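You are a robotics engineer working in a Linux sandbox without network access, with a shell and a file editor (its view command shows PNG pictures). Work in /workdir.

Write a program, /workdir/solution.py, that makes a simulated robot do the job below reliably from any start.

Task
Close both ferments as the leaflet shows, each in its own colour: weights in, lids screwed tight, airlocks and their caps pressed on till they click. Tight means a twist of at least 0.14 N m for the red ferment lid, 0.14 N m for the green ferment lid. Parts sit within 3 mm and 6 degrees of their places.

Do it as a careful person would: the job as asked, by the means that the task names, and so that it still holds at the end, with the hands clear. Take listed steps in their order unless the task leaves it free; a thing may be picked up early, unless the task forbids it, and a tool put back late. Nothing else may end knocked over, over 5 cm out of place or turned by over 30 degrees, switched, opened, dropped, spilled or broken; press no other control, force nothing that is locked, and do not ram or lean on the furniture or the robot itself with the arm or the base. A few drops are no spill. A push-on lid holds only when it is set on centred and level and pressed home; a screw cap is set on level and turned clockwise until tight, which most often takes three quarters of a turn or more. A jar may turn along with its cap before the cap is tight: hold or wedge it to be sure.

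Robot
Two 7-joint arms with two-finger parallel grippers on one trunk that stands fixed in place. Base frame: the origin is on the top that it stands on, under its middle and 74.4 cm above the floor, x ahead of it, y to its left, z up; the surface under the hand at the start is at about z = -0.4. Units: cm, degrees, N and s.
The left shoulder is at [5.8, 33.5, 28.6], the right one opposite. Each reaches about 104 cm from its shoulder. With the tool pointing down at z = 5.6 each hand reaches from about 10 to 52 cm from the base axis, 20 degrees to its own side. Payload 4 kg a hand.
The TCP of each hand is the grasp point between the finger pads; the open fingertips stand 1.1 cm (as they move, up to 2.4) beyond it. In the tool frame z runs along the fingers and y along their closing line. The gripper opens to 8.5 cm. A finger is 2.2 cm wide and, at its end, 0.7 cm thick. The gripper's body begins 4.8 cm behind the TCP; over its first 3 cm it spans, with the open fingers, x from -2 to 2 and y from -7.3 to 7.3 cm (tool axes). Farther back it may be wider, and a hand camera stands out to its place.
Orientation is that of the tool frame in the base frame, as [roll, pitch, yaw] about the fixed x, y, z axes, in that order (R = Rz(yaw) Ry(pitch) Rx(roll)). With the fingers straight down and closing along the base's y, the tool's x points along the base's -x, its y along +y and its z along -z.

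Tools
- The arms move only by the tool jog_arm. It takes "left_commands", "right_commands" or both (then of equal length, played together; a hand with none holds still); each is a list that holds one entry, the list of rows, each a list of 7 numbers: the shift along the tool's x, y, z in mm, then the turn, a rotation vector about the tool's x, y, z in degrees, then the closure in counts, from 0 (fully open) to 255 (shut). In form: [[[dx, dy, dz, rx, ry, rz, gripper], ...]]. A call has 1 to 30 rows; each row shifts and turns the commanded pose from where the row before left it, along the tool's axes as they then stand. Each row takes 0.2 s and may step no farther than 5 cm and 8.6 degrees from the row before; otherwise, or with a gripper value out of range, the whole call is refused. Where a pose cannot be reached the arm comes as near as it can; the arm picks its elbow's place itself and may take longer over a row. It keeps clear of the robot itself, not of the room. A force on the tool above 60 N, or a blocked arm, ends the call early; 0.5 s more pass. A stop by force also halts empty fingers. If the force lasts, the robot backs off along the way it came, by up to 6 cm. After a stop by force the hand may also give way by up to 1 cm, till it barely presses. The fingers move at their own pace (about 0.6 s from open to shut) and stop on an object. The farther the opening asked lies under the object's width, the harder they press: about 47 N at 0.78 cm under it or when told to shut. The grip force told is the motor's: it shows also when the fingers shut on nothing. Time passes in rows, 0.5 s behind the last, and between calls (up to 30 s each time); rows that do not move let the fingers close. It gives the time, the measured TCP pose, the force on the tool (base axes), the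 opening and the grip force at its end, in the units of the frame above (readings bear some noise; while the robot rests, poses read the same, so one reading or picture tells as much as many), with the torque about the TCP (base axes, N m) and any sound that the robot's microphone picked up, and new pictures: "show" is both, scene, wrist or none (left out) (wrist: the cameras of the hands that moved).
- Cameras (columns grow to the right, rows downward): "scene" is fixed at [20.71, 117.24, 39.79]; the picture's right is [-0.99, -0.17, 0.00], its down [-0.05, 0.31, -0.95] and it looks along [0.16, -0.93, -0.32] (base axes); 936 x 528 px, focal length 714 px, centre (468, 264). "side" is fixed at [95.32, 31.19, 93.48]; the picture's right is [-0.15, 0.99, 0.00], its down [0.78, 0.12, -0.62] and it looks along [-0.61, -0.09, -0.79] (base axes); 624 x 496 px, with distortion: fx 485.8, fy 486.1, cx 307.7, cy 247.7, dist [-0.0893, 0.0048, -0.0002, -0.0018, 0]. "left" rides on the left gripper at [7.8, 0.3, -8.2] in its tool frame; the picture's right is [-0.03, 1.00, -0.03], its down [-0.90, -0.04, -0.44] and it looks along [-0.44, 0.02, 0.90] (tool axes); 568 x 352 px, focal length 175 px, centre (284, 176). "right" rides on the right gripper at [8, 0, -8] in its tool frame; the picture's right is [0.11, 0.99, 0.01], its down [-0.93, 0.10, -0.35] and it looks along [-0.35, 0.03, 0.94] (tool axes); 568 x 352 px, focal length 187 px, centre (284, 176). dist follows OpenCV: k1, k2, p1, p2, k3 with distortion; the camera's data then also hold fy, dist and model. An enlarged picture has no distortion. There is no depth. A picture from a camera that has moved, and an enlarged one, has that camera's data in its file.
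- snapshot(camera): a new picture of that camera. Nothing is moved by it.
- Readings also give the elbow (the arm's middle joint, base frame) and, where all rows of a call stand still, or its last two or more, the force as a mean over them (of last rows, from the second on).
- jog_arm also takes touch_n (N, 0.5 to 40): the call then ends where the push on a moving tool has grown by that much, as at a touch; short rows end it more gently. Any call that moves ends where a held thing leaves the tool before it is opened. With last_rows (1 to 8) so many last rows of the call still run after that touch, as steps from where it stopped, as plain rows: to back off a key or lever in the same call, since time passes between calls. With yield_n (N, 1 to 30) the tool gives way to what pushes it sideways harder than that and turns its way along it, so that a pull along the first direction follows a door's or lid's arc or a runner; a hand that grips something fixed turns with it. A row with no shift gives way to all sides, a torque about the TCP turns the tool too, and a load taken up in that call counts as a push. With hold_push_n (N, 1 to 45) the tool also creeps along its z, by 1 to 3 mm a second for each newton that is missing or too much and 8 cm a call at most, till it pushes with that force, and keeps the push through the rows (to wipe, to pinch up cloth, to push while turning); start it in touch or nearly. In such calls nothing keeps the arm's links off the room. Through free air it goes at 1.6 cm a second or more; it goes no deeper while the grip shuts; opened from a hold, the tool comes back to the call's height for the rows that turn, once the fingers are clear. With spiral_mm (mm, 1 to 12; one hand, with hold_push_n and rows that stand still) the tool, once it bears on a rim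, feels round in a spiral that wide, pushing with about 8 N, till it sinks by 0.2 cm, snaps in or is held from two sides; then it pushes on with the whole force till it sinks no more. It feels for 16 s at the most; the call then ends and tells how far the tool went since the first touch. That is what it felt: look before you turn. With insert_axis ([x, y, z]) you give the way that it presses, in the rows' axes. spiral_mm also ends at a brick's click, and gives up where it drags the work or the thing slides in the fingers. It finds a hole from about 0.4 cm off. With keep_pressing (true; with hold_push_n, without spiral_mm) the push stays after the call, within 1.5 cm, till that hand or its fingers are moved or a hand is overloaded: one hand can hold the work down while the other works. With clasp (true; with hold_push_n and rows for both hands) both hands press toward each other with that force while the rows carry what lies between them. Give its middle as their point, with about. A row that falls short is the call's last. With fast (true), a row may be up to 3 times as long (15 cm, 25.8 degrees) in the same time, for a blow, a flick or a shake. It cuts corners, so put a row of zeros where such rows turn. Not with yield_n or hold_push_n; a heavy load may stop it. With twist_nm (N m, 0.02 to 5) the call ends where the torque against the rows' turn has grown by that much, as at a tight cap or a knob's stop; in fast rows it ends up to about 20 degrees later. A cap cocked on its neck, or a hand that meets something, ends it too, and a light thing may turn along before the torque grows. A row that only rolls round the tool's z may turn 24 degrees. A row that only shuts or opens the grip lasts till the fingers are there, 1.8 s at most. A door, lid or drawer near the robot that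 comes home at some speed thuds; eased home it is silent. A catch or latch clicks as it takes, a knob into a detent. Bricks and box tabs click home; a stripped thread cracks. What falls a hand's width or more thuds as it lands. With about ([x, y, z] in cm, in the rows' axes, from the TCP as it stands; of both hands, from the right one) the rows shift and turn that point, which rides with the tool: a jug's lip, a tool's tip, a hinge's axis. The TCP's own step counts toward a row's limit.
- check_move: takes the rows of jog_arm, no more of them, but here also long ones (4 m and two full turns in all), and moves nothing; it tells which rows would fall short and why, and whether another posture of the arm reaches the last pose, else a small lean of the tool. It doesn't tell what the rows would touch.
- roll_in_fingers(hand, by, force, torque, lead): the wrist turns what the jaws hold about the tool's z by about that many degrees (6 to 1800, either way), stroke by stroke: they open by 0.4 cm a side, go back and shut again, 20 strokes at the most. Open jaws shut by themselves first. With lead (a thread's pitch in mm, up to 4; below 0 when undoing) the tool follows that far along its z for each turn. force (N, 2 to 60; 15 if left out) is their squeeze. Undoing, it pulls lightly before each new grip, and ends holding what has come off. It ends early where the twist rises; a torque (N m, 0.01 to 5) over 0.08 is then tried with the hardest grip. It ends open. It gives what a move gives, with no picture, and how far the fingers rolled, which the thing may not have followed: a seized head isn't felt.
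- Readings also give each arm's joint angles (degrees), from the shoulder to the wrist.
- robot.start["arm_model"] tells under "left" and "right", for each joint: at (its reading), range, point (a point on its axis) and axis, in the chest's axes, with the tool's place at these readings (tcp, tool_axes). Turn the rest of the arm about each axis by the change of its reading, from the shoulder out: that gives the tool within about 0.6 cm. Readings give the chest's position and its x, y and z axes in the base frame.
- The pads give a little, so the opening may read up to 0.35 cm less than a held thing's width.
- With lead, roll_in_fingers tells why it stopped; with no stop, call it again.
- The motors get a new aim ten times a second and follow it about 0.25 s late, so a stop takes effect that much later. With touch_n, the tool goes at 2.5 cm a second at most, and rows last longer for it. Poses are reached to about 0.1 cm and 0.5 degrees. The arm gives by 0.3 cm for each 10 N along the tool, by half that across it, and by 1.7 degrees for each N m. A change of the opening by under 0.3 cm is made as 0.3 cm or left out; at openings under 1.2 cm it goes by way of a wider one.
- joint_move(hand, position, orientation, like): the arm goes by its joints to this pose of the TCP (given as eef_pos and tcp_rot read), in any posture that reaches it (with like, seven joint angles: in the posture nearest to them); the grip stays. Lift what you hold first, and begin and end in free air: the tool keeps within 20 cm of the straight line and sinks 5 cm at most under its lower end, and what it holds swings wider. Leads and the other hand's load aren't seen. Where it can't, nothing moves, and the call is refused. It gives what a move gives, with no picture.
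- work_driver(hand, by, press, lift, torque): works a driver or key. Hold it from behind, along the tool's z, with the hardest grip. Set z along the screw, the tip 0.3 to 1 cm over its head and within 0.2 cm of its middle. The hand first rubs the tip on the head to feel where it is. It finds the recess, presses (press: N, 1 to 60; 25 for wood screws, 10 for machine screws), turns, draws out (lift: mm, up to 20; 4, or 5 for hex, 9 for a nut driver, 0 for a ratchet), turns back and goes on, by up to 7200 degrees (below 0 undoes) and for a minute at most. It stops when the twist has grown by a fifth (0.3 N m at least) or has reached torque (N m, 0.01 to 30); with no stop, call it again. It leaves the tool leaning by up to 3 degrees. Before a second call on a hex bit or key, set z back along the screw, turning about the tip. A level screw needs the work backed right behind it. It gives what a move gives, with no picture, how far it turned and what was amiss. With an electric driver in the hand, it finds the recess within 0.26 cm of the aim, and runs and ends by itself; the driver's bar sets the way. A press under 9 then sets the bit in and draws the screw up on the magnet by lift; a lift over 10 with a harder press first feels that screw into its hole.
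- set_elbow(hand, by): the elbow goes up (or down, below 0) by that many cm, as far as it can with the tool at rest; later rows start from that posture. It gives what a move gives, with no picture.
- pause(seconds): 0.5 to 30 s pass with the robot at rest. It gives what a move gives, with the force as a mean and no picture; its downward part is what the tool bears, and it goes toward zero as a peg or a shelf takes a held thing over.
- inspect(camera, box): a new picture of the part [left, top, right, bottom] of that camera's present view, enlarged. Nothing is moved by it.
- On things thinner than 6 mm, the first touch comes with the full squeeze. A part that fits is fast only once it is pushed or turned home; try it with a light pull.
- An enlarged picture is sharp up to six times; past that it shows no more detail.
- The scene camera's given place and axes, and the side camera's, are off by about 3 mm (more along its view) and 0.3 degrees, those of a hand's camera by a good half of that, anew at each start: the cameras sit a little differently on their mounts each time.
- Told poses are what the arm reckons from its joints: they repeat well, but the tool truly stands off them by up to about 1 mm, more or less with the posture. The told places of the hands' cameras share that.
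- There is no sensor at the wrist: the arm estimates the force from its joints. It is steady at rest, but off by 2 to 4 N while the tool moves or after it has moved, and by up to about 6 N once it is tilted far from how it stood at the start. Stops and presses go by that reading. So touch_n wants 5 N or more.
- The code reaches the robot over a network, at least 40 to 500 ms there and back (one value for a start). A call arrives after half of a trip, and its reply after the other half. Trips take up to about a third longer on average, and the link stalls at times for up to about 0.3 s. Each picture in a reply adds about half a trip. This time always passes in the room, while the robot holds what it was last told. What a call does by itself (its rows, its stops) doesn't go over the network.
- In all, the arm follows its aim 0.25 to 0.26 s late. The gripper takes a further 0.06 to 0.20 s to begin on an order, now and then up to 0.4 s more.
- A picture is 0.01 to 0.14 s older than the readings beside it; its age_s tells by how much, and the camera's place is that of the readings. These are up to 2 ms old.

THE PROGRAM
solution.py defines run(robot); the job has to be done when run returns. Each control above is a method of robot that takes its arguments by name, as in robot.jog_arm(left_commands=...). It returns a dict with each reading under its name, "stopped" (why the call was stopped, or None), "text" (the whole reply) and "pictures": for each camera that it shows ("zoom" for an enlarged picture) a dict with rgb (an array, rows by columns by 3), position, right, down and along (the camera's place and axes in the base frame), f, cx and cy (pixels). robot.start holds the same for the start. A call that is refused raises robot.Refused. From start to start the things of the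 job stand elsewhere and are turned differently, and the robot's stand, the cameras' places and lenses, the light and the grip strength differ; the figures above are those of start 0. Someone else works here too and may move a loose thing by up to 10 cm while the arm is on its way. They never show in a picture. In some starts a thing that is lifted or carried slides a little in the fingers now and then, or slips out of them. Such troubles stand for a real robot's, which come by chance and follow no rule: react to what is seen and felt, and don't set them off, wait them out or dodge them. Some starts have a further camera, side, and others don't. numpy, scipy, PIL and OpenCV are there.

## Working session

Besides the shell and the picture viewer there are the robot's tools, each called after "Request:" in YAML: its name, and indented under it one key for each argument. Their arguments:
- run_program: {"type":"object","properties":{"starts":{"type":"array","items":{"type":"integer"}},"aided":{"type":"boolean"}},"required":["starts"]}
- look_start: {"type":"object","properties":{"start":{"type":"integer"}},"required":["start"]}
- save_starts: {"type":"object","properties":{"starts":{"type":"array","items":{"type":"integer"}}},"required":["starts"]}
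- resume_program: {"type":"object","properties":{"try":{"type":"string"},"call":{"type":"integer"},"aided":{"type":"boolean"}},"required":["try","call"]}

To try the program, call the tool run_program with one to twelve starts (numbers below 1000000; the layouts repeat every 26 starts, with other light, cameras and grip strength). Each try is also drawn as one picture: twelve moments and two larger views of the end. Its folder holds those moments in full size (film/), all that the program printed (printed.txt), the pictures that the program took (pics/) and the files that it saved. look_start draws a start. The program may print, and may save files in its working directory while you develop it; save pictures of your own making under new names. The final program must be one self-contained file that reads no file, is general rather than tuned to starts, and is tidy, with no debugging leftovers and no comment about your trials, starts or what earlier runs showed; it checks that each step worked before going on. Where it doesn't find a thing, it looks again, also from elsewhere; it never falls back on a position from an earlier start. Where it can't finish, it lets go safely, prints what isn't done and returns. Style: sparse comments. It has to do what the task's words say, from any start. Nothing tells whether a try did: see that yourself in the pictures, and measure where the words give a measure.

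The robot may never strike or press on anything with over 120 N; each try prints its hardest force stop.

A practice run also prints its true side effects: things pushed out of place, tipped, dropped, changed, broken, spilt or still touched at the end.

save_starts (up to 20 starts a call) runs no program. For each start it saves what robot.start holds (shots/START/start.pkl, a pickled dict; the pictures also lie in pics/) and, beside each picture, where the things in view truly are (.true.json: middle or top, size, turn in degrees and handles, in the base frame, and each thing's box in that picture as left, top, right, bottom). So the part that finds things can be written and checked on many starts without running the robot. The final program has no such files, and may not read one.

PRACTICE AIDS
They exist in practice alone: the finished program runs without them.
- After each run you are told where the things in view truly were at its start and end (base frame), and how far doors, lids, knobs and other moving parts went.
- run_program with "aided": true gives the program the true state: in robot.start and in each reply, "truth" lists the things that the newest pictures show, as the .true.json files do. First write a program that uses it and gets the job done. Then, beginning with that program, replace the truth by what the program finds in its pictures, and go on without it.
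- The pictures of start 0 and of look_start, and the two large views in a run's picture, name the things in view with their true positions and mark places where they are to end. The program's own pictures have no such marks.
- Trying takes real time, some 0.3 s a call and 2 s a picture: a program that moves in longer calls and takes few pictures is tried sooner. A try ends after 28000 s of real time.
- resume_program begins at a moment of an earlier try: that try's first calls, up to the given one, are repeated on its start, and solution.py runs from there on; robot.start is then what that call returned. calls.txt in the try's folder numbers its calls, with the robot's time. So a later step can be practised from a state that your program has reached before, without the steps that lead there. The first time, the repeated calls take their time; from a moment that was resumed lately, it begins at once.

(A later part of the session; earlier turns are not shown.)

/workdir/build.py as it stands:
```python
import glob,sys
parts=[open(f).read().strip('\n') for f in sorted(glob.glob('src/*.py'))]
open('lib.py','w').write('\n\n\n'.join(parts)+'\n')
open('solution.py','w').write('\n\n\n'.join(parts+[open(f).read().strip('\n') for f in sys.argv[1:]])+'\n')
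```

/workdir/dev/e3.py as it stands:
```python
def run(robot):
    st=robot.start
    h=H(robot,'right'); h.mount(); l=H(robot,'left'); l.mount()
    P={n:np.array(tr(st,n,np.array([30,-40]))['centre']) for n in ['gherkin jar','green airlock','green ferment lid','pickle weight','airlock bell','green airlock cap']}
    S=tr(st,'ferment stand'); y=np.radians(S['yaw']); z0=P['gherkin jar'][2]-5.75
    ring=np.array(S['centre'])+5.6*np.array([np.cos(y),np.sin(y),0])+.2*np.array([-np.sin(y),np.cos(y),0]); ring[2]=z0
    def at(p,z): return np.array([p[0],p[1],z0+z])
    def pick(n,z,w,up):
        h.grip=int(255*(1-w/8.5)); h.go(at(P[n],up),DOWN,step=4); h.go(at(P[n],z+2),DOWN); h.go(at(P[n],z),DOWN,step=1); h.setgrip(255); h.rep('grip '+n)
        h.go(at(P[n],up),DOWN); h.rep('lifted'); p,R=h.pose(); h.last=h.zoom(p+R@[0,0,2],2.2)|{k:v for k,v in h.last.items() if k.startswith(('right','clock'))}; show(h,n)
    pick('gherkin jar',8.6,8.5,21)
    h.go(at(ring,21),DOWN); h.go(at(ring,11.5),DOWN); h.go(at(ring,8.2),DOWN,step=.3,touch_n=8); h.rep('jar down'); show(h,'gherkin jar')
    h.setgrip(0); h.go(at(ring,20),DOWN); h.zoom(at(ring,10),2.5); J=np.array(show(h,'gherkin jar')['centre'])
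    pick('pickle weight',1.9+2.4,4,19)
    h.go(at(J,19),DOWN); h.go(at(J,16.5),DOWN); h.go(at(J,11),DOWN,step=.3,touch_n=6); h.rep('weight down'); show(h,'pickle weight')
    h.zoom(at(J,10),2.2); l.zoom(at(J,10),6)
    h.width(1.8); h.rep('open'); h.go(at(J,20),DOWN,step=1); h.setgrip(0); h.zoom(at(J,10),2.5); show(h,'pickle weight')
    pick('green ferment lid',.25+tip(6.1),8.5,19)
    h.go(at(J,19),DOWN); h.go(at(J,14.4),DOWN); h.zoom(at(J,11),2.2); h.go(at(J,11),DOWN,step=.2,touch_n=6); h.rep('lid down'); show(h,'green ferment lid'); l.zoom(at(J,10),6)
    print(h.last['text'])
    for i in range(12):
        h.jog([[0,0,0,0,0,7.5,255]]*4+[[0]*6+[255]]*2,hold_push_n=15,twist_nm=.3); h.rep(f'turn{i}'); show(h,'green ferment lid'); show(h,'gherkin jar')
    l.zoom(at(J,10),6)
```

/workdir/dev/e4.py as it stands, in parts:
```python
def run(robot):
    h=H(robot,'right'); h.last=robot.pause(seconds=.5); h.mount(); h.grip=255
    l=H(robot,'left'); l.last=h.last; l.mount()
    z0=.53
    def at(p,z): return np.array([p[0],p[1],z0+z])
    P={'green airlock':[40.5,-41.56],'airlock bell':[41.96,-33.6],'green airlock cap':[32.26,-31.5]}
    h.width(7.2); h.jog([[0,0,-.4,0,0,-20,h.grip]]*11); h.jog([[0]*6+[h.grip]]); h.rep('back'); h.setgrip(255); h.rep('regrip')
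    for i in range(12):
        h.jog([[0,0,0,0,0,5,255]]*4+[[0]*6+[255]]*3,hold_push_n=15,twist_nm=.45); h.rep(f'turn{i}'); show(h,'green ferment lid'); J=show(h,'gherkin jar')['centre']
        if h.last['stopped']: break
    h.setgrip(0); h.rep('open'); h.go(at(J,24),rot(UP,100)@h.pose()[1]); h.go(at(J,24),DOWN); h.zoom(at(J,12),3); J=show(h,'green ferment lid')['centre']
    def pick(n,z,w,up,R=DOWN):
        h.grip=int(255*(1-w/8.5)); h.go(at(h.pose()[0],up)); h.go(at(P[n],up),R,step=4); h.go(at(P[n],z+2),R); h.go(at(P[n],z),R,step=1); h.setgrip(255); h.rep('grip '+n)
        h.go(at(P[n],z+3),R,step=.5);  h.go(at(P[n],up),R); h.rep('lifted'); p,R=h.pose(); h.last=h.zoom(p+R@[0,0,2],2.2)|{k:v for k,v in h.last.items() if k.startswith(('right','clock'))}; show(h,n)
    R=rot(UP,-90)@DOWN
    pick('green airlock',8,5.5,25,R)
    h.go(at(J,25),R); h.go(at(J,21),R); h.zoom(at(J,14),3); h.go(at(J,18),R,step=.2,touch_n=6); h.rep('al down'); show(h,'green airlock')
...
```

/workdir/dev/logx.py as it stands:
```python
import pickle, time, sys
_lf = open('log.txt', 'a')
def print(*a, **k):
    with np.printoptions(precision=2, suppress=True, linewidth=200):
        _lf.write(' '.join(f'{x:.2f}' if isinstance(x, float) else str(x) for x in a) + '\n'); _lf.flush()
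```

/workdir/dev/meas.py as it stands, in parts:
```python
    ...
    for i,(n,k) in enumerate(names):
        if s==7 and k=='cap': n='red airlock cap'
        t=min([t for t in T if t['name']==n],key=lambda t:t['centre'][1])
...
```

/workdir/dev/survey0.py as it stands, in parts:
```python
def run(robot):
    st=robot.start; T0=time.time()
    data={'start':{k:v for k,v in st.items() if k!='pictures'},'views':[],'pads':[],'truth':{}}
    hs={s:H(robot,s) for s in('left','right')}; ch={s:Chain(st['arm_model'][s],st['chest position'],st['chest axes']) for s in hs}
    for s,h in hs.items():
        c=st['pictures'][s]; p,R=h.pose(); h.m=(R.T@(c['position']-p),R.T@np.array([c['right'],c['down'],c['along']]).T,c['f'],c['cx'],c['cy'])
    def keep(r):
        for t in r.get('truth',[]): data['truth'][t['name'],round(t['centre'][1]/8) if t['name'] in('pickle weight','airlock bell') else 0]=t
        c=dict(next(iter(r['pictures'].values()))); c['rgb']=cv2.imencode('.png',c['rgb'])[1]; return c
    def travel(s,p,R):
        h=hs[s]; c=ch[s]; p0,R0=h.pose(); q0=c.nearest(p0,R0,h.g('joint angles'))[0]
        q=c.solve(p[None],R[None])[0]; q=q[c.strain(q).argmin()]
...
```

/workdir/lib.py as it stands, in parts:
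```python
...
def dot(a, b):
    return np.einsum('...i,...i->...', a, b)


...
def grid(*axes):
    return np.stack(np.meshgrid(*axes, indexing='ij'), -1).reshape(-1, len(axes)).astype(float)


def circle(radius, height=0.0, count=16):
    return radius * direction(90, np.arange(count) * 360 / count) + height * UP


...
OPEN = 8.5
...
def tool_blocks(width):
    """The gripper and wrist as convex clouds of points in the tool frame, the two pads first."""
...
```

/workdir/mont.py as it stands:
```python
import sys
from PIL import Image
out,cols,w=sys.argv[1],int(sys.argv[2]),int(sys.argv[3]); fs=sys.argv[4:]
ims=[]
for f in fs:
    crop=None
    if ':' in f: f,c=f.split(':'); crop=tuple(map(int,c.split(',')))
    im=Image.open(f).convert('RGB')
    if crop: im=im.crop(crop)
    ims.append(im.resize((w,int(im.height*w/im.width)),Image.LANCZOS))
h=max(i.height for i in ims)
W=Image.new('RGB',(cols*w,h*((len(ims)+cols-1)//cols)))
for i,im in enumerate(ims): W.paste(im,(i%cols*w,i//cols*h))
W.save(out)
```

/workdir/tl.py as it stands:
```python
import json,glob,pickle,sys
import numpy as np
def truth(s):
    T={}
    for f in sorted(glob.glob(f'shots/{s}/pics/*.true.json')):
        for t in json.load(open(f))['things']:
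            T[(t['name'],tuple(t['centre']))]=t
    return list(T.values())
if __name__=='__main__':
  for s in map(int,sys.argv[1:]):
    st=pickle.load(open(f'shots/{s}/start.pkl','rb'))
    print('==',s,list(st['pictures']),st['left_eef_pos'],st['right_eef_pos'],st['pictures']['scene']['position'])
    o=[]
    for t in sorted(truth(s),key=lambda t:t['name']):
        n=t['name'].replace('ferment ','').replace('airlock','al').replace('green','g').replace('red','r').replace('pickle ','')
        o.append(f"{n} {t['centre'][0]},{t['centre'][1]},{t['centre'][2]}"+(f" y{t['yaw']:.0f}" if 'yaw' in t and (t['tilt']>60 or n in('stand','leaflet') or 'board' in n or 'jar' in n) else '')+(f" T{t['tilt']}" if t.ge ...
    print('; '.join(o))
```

View /workdir/tmp/a.png

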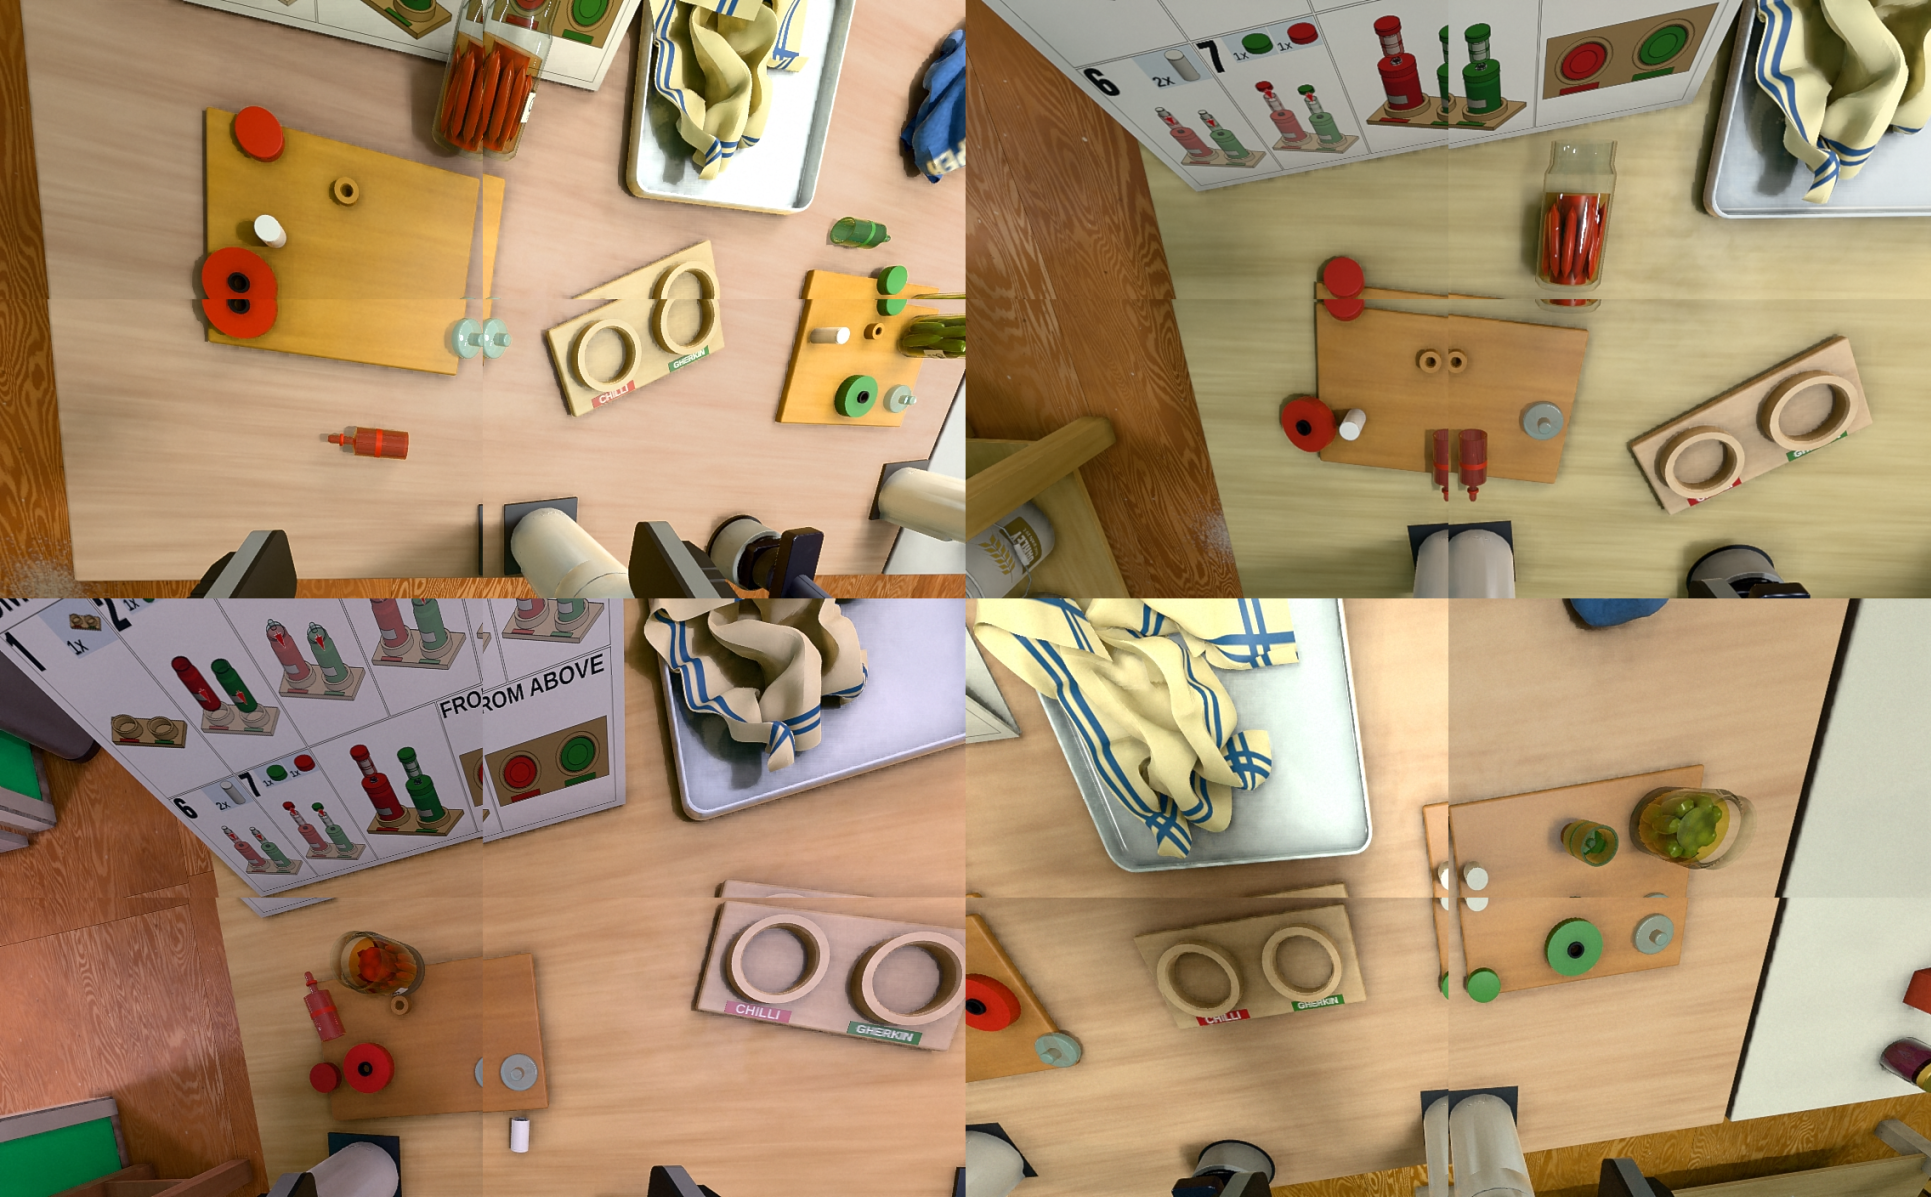

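```bash
cd /workdir && cat > src/20_view.py <<'E'
# ---------------------------------------------------------------- pictures

def blur(image, sigma):
    return cv2.GaussianBlur(image, (0, 0), sigma)


def sample(image, pixels):
    """Interpolate the image at (column, row) pairs; zero outside it."""
    flat = np.asarray(pixels, np.float32).reshape(-1, 2)
    rows = np.zeros((len(flat) // 1024 + 1, 1024, 2), np.float32)
    rows.reshape(-1, 2)[:len(flat)] = flat
    values = cv2.remap(image, rows, None, cv2.INTER_LINEAR)
    return values.reshape(-1, *image.shape[2:])[:len(flat)].reshape(*pixels.shape[:-1], *image.shape[2:])


def ramp(value, low, high):
    return np.clip((value - low) / (high - low), 0, 1)


class View:
    """A picture with its camera."""

    def __init__(self, picture, correction=(0, 0, 0)):
        self.rgb = np.asarray(picture['rgb'], np.float32)
        self.axes = np.array([picture['right'], picture['down'], picture['along']])
        self.eye = picture['position'] + np.asarray(correction) @ self.axes
        self.f = picture['f']
        self.centre = np.array([picture['cx'], picture['cy']]) - 0.5
        self.clear = np.pad(np.ones(np.array(self.rgb.shape[:2]) - 6, np.uint8), 3)
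        self.smooth = blur(self.rgb, 0.8)
        self._edges = {}

    def project(self, points):
        local = (points - self.eye) @ self.axes.T
        return self.f * local[..., :2] / np.maximum(local[..., 2:], 0.5) + self.centre

    def scale(self, point):
        """Pixels to the cm at that point."""
        return self.f / np.maximum((point - self.eye) @ self.axes[2], 0.5)

    def shows(self, points):
        return sample(self.clear, self.project(points)) > 0

    def hide(self, cloud):
        hull = cv2.convexHull(self.project(cloud).astype(np.int32))
        cv2.fillConvexPoly(self.clear, hull, 0)
        cv2.polylines(self.clear, [hull], True, 0, int(4 + self.f / 60))

    def edges(self, spread):
        """Edge direction as (cos, sin) of the doubled angle, fading where there is no edge."""
        spread = 1.4 ** round(np.log(max(spread, 1)) / np.log(1.4))
        if spread not in self._edges:
            gx, gy = (cv2.Sobel(self.smooth, -1, i, 1 - i, scale=1 / 8) for i in (1, 0))
            xx, yy, xy = (blur(dot(a, b), spread) for a, b in ((gx, gx), (gy, gy), (gx, gy)))
            floor = 2 * np.median((xx + yy)[::4, ::4]) + 8 / spread
            self._edges[spread] = np.dstack([xx - yy, 2 * xy]) / (xx + yy + floor)[..., None]
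        return self._edges[spread]


def stitch(tiles):
    """Join overlapping enlargements of one view, evening out their exposure."""
    centres = np.array([[tile['cx'], tile['cy']] for tile in tiles])
    centre = centres.max(0)
    rows, columns = tiles[0]['rgb'].shape[:2]
    size = tuple((np.ptp(centres, axis=0) + [columns, rows]).astype(int))
    feather = np.outer(np.bartlett(rows), np.bartlett(columns)).astype(np.float32)
    total, weight = np.zeros((*size[::-1], 3), np.float32), np.zeros(size[::-1], np.float32)
    for tile, shift in zip(tiles, centre - centres):
        move = np.c_[np.eye(2), shift]
        rgb = cv2.warpAffine(np.float32(tile['rgb']), move, size, flags=cv2.INTER_CUBIC,
                             borderMode=cv2.BORDER_REPLICATE)
        share = cv2.warpAffine(feather, move, size)
        both = (share > 0) & (weight > 0)
        if both.any():
            rgb *= (total[both] / weight[both, None]).mean(0) / np.maximum(rgb[both].mean(0), 1)
        total += rgb * share[..., None]
        weight += share
    rgb = np.maximum(total, 0) / np.maximum(weight, 1e-9)[..., None]
    return dict(tiles[-1], rgb=rgb, cx=centre[0], cy=centre[1])
E
cat > dev/ds.py <<'E'
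import sys,pickle,time; sys.path.insert(0,'/workdir')
from lib import *
np.set_printoptions(precision=2,suppress=True,linewidth=200)
ALL=[0,1,2,3,4,5,6,7,8,9,11,12,13,17,19]
def dec(t): return dict(t,rgb=cv2.imdecode(t['rgb'],1))
def load(s,corr=None):
    d=pickle.load(open(f'/workdir/data/survey{s}.pkl','rb')); vs=[]
    for v in d['views']:
        w=View(stitch([dec(t) for t in v['tiles']]),(0,0,0) if corr is None else corr(d,v['side'])); p,R=v['pose']
        for b in tool_blocks(OPEN)[:9]: w.hide(p+b@R.T)
        w.side=v['side']; vs.append(w)
    return vs,list(d['truth'].values()),d
E
python3 build.py dev/base1.py dev/logx.py dev/survey0.py
cat > tmp/c.py <<'E'
from dev.ds import *
cols={'red ferment lid':(0,0,255),'red airlock cap':(0,0,160),'red airlock':(255,0,255),'green ferment lid':(0,200,0),'green airlock cap':(0,110,0),'green airlock':(200,200,0),'pickle weight':(255,120,0),'airlock bell':(0,0,0),'chilli jar':(120,0,120),'gherkin jar':(0,130,130),'chilli board':(0,160,255),'gherkin board':(0,160,255),'ferment stand':(150,150,150)}
im=np.full((800,1800,3),255,np.uint8)
for s in ALL:
    vs,T,d=load(s)
    for v in vs:
        L=np.log(blur(v.rgb,2)+10); ch=np.dstack([L[...,0]-L[...,1],L[...,2]-(L[...,0]+L[...,1])/2])
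        G=grid(np.arange(12,45),np.arange(-55,65),[0]); ok=v.shows(G); bg=np.median(sample(ch,v.project(G[ok])),0)
        def put(c,col):
            for k,cc in enumerate((c,c-bg)): cv2.circle(im,(int(350+900*k+cc[0]*250),int(250-cc[1]*300)),2,col,-1)
        put(bg,(190,190,230))
        for t in T:
            if t['name'] not in cols: continue
            c=np.array(t['centre']); r=2 if 'lid' in t['name'] else 8 if 'board' in t['name'] else 4 if 'stand' in t['name'] else 1.2 if 'weight' in t['name'] or 'jar' in t['name'] else .5
            P=c+circle(r)
            if v.shows(P).all(): put(np.median(sample(ch,v.project(P)),0),cols[t['name']])
for k in(0,1):
    for x in np.arange(-1,2.1,.5): cv2.line(im,(int(350+900*k+x*250),0),(int(350+900*k+x*250),800),(0,0,0) if x==0 else (210,210,210))
for y in np.arange(-1.5,1,.5): cv2.line(im,(0,int(250-y*300)),(1800,int(250-y*300)),(0,0,0) if y==0 else (210,210,210))
cv2.imwrite('tmp/a.png',im)
E
time PYTHONPATH=. python3 tmp/c.py
```

```text
Traceback (most recent call last):
  File "/workdir/tmp/c.py", line 1, in <module>
    from dev.ds import *
  File "/workdir/dev/ds.py", line 2, in <module>
    from lib import *
  File "/workdir/lib.py", line 10, in <module>
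    import cv2
ModuleNotFoundError: No module named 'cv2'

real	0m0.048s
user	0m0.042s
sys	0m0.005s
```

View /workdir/tmp/a.png

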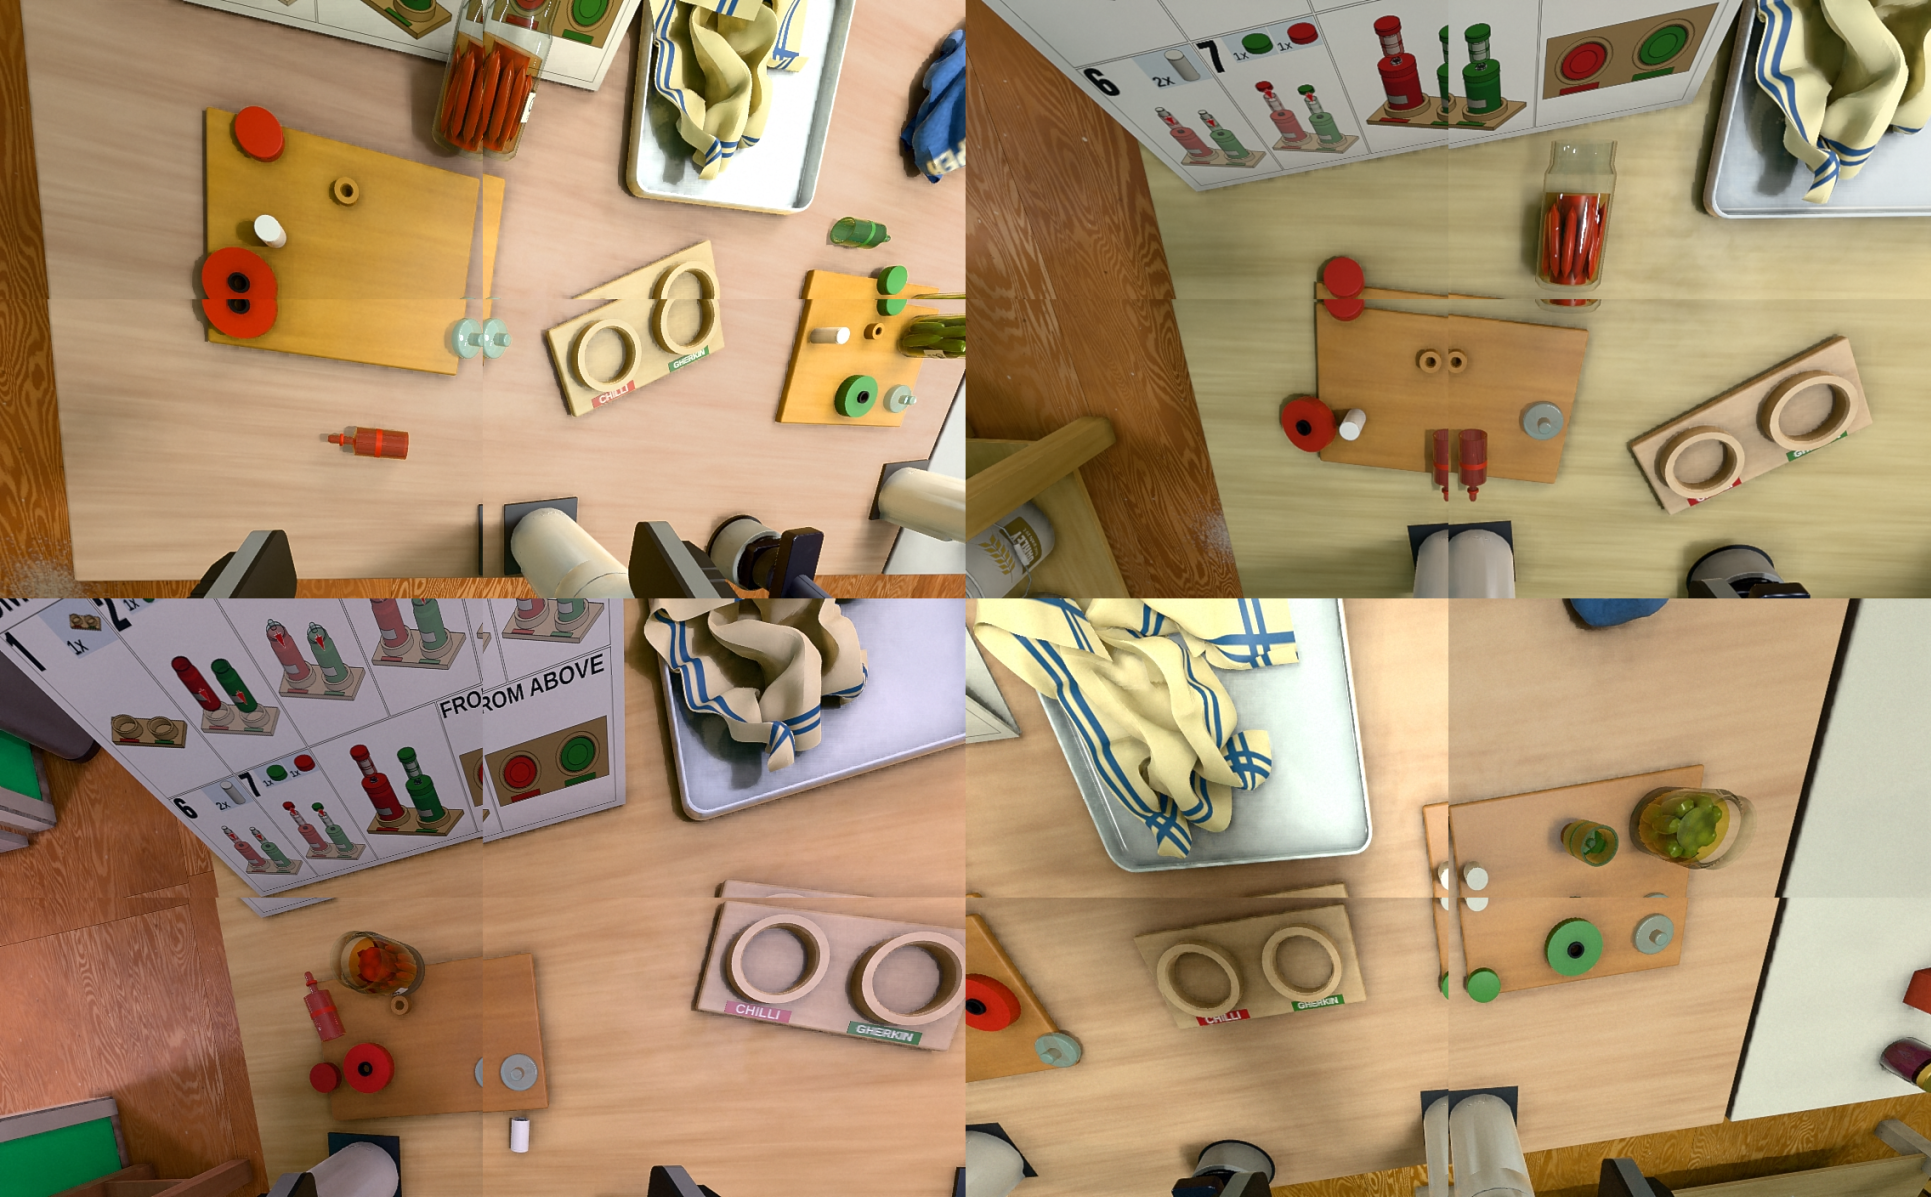

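```bash
cd /workdir && cat > py <<'E'
#!/bin/bash
cd /workdir; rm -f tmp/a.png; python3 -c "
import glob
open('lib.py','w').write('\n\n\n'.join(open(f).read().strip('\n') for f in sorted(glob.glob('src/*.py')))+'\n')"
PYTHONPATH=$PYTHONPATH:/workdir exec python3 "$@"
E
chmod +x py; time ./py tmp/c.py
```

```text
real	0m10.496s
user	0m13.926s
sys	0m0.481s
```

View /workdir/tmp/a.png

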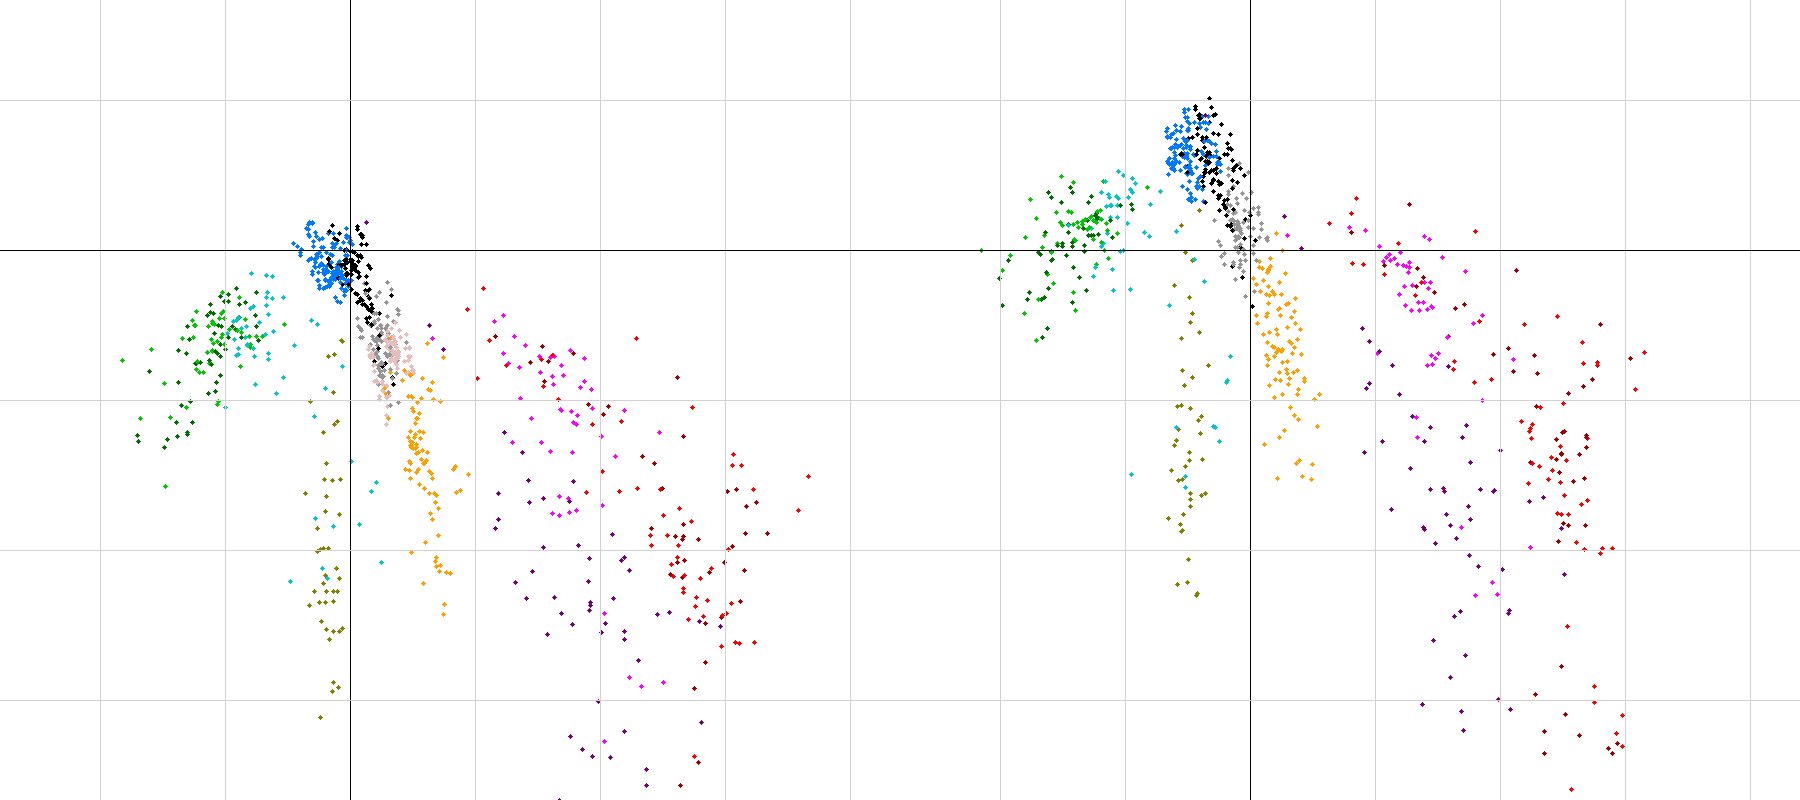

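```bash
cd /workdir && sed -n 1,25p dev/meas.py | cut -c1-420; ls runs/005_start16/pics | head -80 | tr '\n' ' '; ls runs/005_start16; cat dev/e2.py
```

```text
import sys; sys.path[:0]=['dev','.']
from vis0 import *
from tl import truth
SH={'lid':dict(e=[['ring',3.0,1.6],['ring',3.05,0],['ring',.88,2.0],['ring',.88,1.6],['ring',.62,2.0]],s=[(2.9,.05,1.5),(.8,1.5,1.9)],H=2.0),
'cap':dict(e=[['ring',1.85,1.25],['ring',1.9,0],["ring",1.9,.9],['wall',1.9,0,1.1]],s=[(1.75,.05,1.15)],H=1.3),
'bell':dict(e=[['ring',1.03,3.78],['ring',1.05,0],['ring',1.05,3.55],['wall',1.05,0,3.6]],s=[(.97,.05,3.7)],H=3.8),
'weight':dict(e=[['ring',2.1,1.1],['ring',2.1,0.1],['ring',.65,2.7],['ring',.7,1.2],['wall',.7,1.2,2.6]],s=[(2.0,.15,1.0),(.6,1,2.6)],H=2.8),
'airlock':dict(e=[['ring',1.6,8.5],['ring',1.45,8.5],["ring",1.6,2.9],["ring",1.63,4.9],["ring",1.63,5.5],['wall',1.6,2.7,8.5],['wall',.45,1.6,2.7]],s=[(1.4,2.8,8.4)],H=8.5),
'jar':dict(e=[['ring',2.65,11.5],['ring',2.4,11.5],['wall',3.0,.3,9.2],['wall',2.65,10.2,11.5],["ring",2.7,7.9],["ring",1.6,7.6],['wall',2.75,1,8],['ring',3,0]],s=[(2.6,.3,7.5)],H=11.5),
'ring':dict(e=[['ring',4.1,3.3],['ring',3.35,3.3],['ring',3.1,3.0],['ring',4.1,1.2]],s=[(4.0,1.3,2.8)],H=3.3)}
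names=[('gherkin jar','jar'),('green airlock','airlock'),('green ferment lid','lid'),('pickle weight','weight'),('airlock bell','bell'),('green airlock cap','cap')]
objs=[]
for si,s in enumerate([16,17,9,6,7]):
    T=truth(s); fs=sorted(glob.glob(f'runs/00[45]_start{s}/pics/*zoom.png'))
    for i,(n,k) in enumerate(names):
        if s==7 and k=='cap': n='red airlock cap'
        t=min([t for t in T if t['name']==n],key=lambda t:t['centre'][1])
        if t['tilt']>0: continue
        objs.append(dict(s=si,k=k,p=np.array(t['centre'])-UP*SH[k]['H']/2,v=[V(fs[i+6*j]) for j in range(1 if s==7 else 3)]))
    t=[t for t in T if t['name']=='ferment stand'][0]; y=np.radians(t['yaw'])
    for sg in(-1,1):
        if s!=7: objs.append(dict(s=si,k='ring',p=np.array(t['centre'])-UP*1.65+sg*6.2*np.array([np.cos(y),np.sin(y),0])+.4*np.array([-np.sin(y),np.cos(y),0]),v=[V(f) for f in fs[18:21]]))
for o in objs:o['p0']=o['p'].copy()
keys=[(k,i,j) for k in SH for i,e in enumerate(SH[k]['e']) for j in ((1,2) if e[0]=='ring' else (1,))]
d0=np.array([SH[k]['e'][i][j] for k,i,j in keys]); off=np.zeros((5,6)); off[4,3:5]=[-.0045,.0062]
000_left.json 000_left.png 000_right.json 000_right.png 000_scene.json 000_scene.png 000_side.json 000_side.png 001_right.json 001_right.png 002_left.json 002_left.png 004_zoom.json 004_zoom.png 005_zoom.json 005_zoom.png 006_zoom.json 006_zoom.png 007_zoom.json 007_zoom.png 008_zoom.json 008_zoom.png 009_zoom.json 009_zoom.png 012_zoom.json 012_zoom.png 013_zoom.json 013_zoom.png 014_zoom.json 014_zoom.png 015_zoom.json 015_zoom.png 016_zoom.json 016_zoom.png 017_zoom.json 017_zoom.png 019_zoom.json 019_zoom.png 020_zoom.json 020_zoom.png 021_zoom.json 021_zoom.png 022_zoom.json 022_zoom.png 023_zoom.json 023_zoom.png 024_zoom.json 024_zoom.png 027_zoom.json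 027_zoom.png 029_zoom.json 029_zoom.png 032_zoom.json 032_zoom.png 033_zoom.json 033_zoom.png 034_zoom.json 034_zoom.png calls.txt
film
film.png
pics
printed.txt
solution.py
def run(robot):
    T0=time.time()
    st=robot.start
    h=H(robot,'right'); h.mount(); l=H(robot,'left'); l.mount()
    names=[('gherkin jar',2),('green airlock',3.5),('green ferment lid',4),('pickle weight',5),('airlock bell',5),('green airlock cap',5)]
    P={n:np.array(tr(st,n,np.array([30,-40]))['centre']) for n,z in names}
    c=np.mean(list(P.values()),0); S=np.array(tr(st,'ferment stand')['centre'])
    for yaw,d,z in [(0,8,16),(-90,12,16),(-180,8,20)]:
        R=rot(UP,yaw)@DOWN
        p=c+R[:,0]*d; p[2]=z
        h.go(p,R,step=4,ang=8); h.rep('go')
        for n,zz in names: h.zoom(P[n],zz)
    for yaw,d,z in [(-180,0,20),(-90,4,20),(0,-3,20)]:
        R=rot(UP,yaw)@DOWN
        p=S+R[:,0]*d; p[2]=z
        h.go(p,R,step=4,ang=8); h.rep('go')
        h.zoom(S,2)
    p,R=h.pose()
    for y in(-4.5,4.5): h.zoom(p+R@[0.5,y,-0.5],4)
    print('real',T0,time.time())
```

```bash
cd /workdir && P=runs/005_start16/pics; Q=runs/005_start17/pics; python3 mont.py tmp/a.png 4 480 $P/012_zoom.png $P/013_zoom.png $P/014_zoom.png $P/015_zoom.png $P/016_zoom.png $P/017_zoom.png $P/033_zoom.png $P/034_zoom.png $Q/004_zoom.png $Q/005_zoom.png $Q/016_zoom.png $Q/008_zoom.png $Q/012_zoom.png $Q/013_zoom.png $Q/023_zoom.png $Q/029_zoom.png
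```

```text
Traceback (most recent call last):
  File "/workdir/mont.py", line 8, in <module>
    im=Image.open(f).convert('RGB')
       ~~~~~~~~~~^^^
FileNotFoundError: [Errno 2] No such file or directory: 'runs/005_start17/pics/029_zoom.png'
```

View /workdir/tmp/a.png

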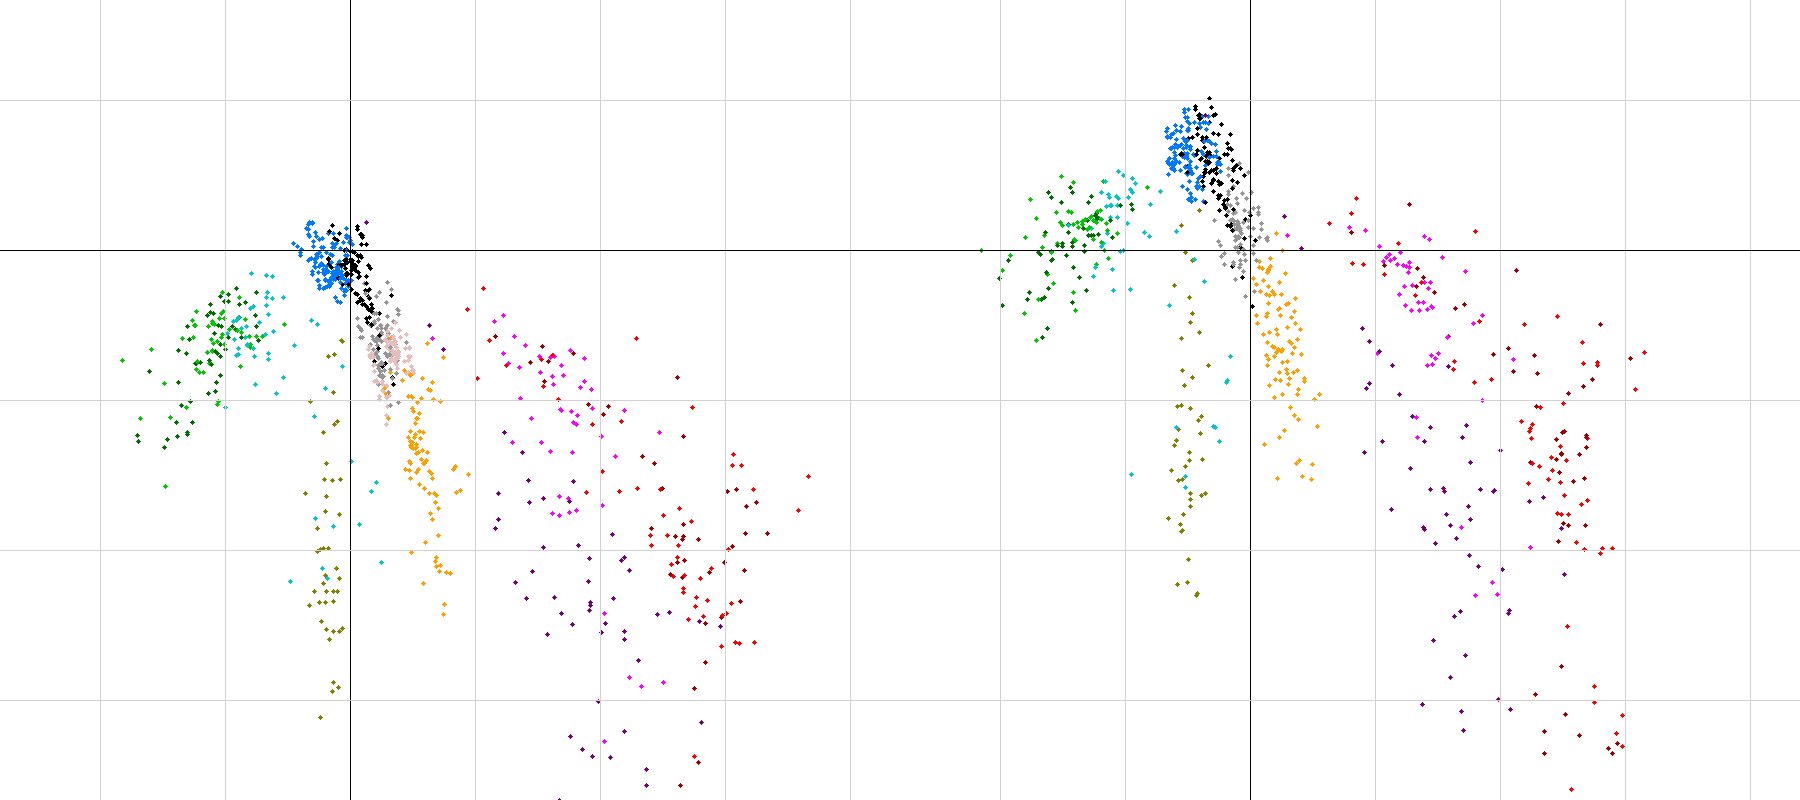

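```bash
cd /workdir && rm -f tmp/a.png; P=($(ls runs/005_start16/pics/*zoom.png)); Q=($(ls runs/005_start17/pics/*zoom.png)); python3 mont.py tmp/a.png 4 480 ${P[@]:6:6} ${P[@]:21:2} ${Q[0]} ${Q[1]} ${Q[10]} ${Q[4]} ${Q[6]} ${Q[7]} ${Q[16]} ${Q[19]}
```

```text
(no output)
```

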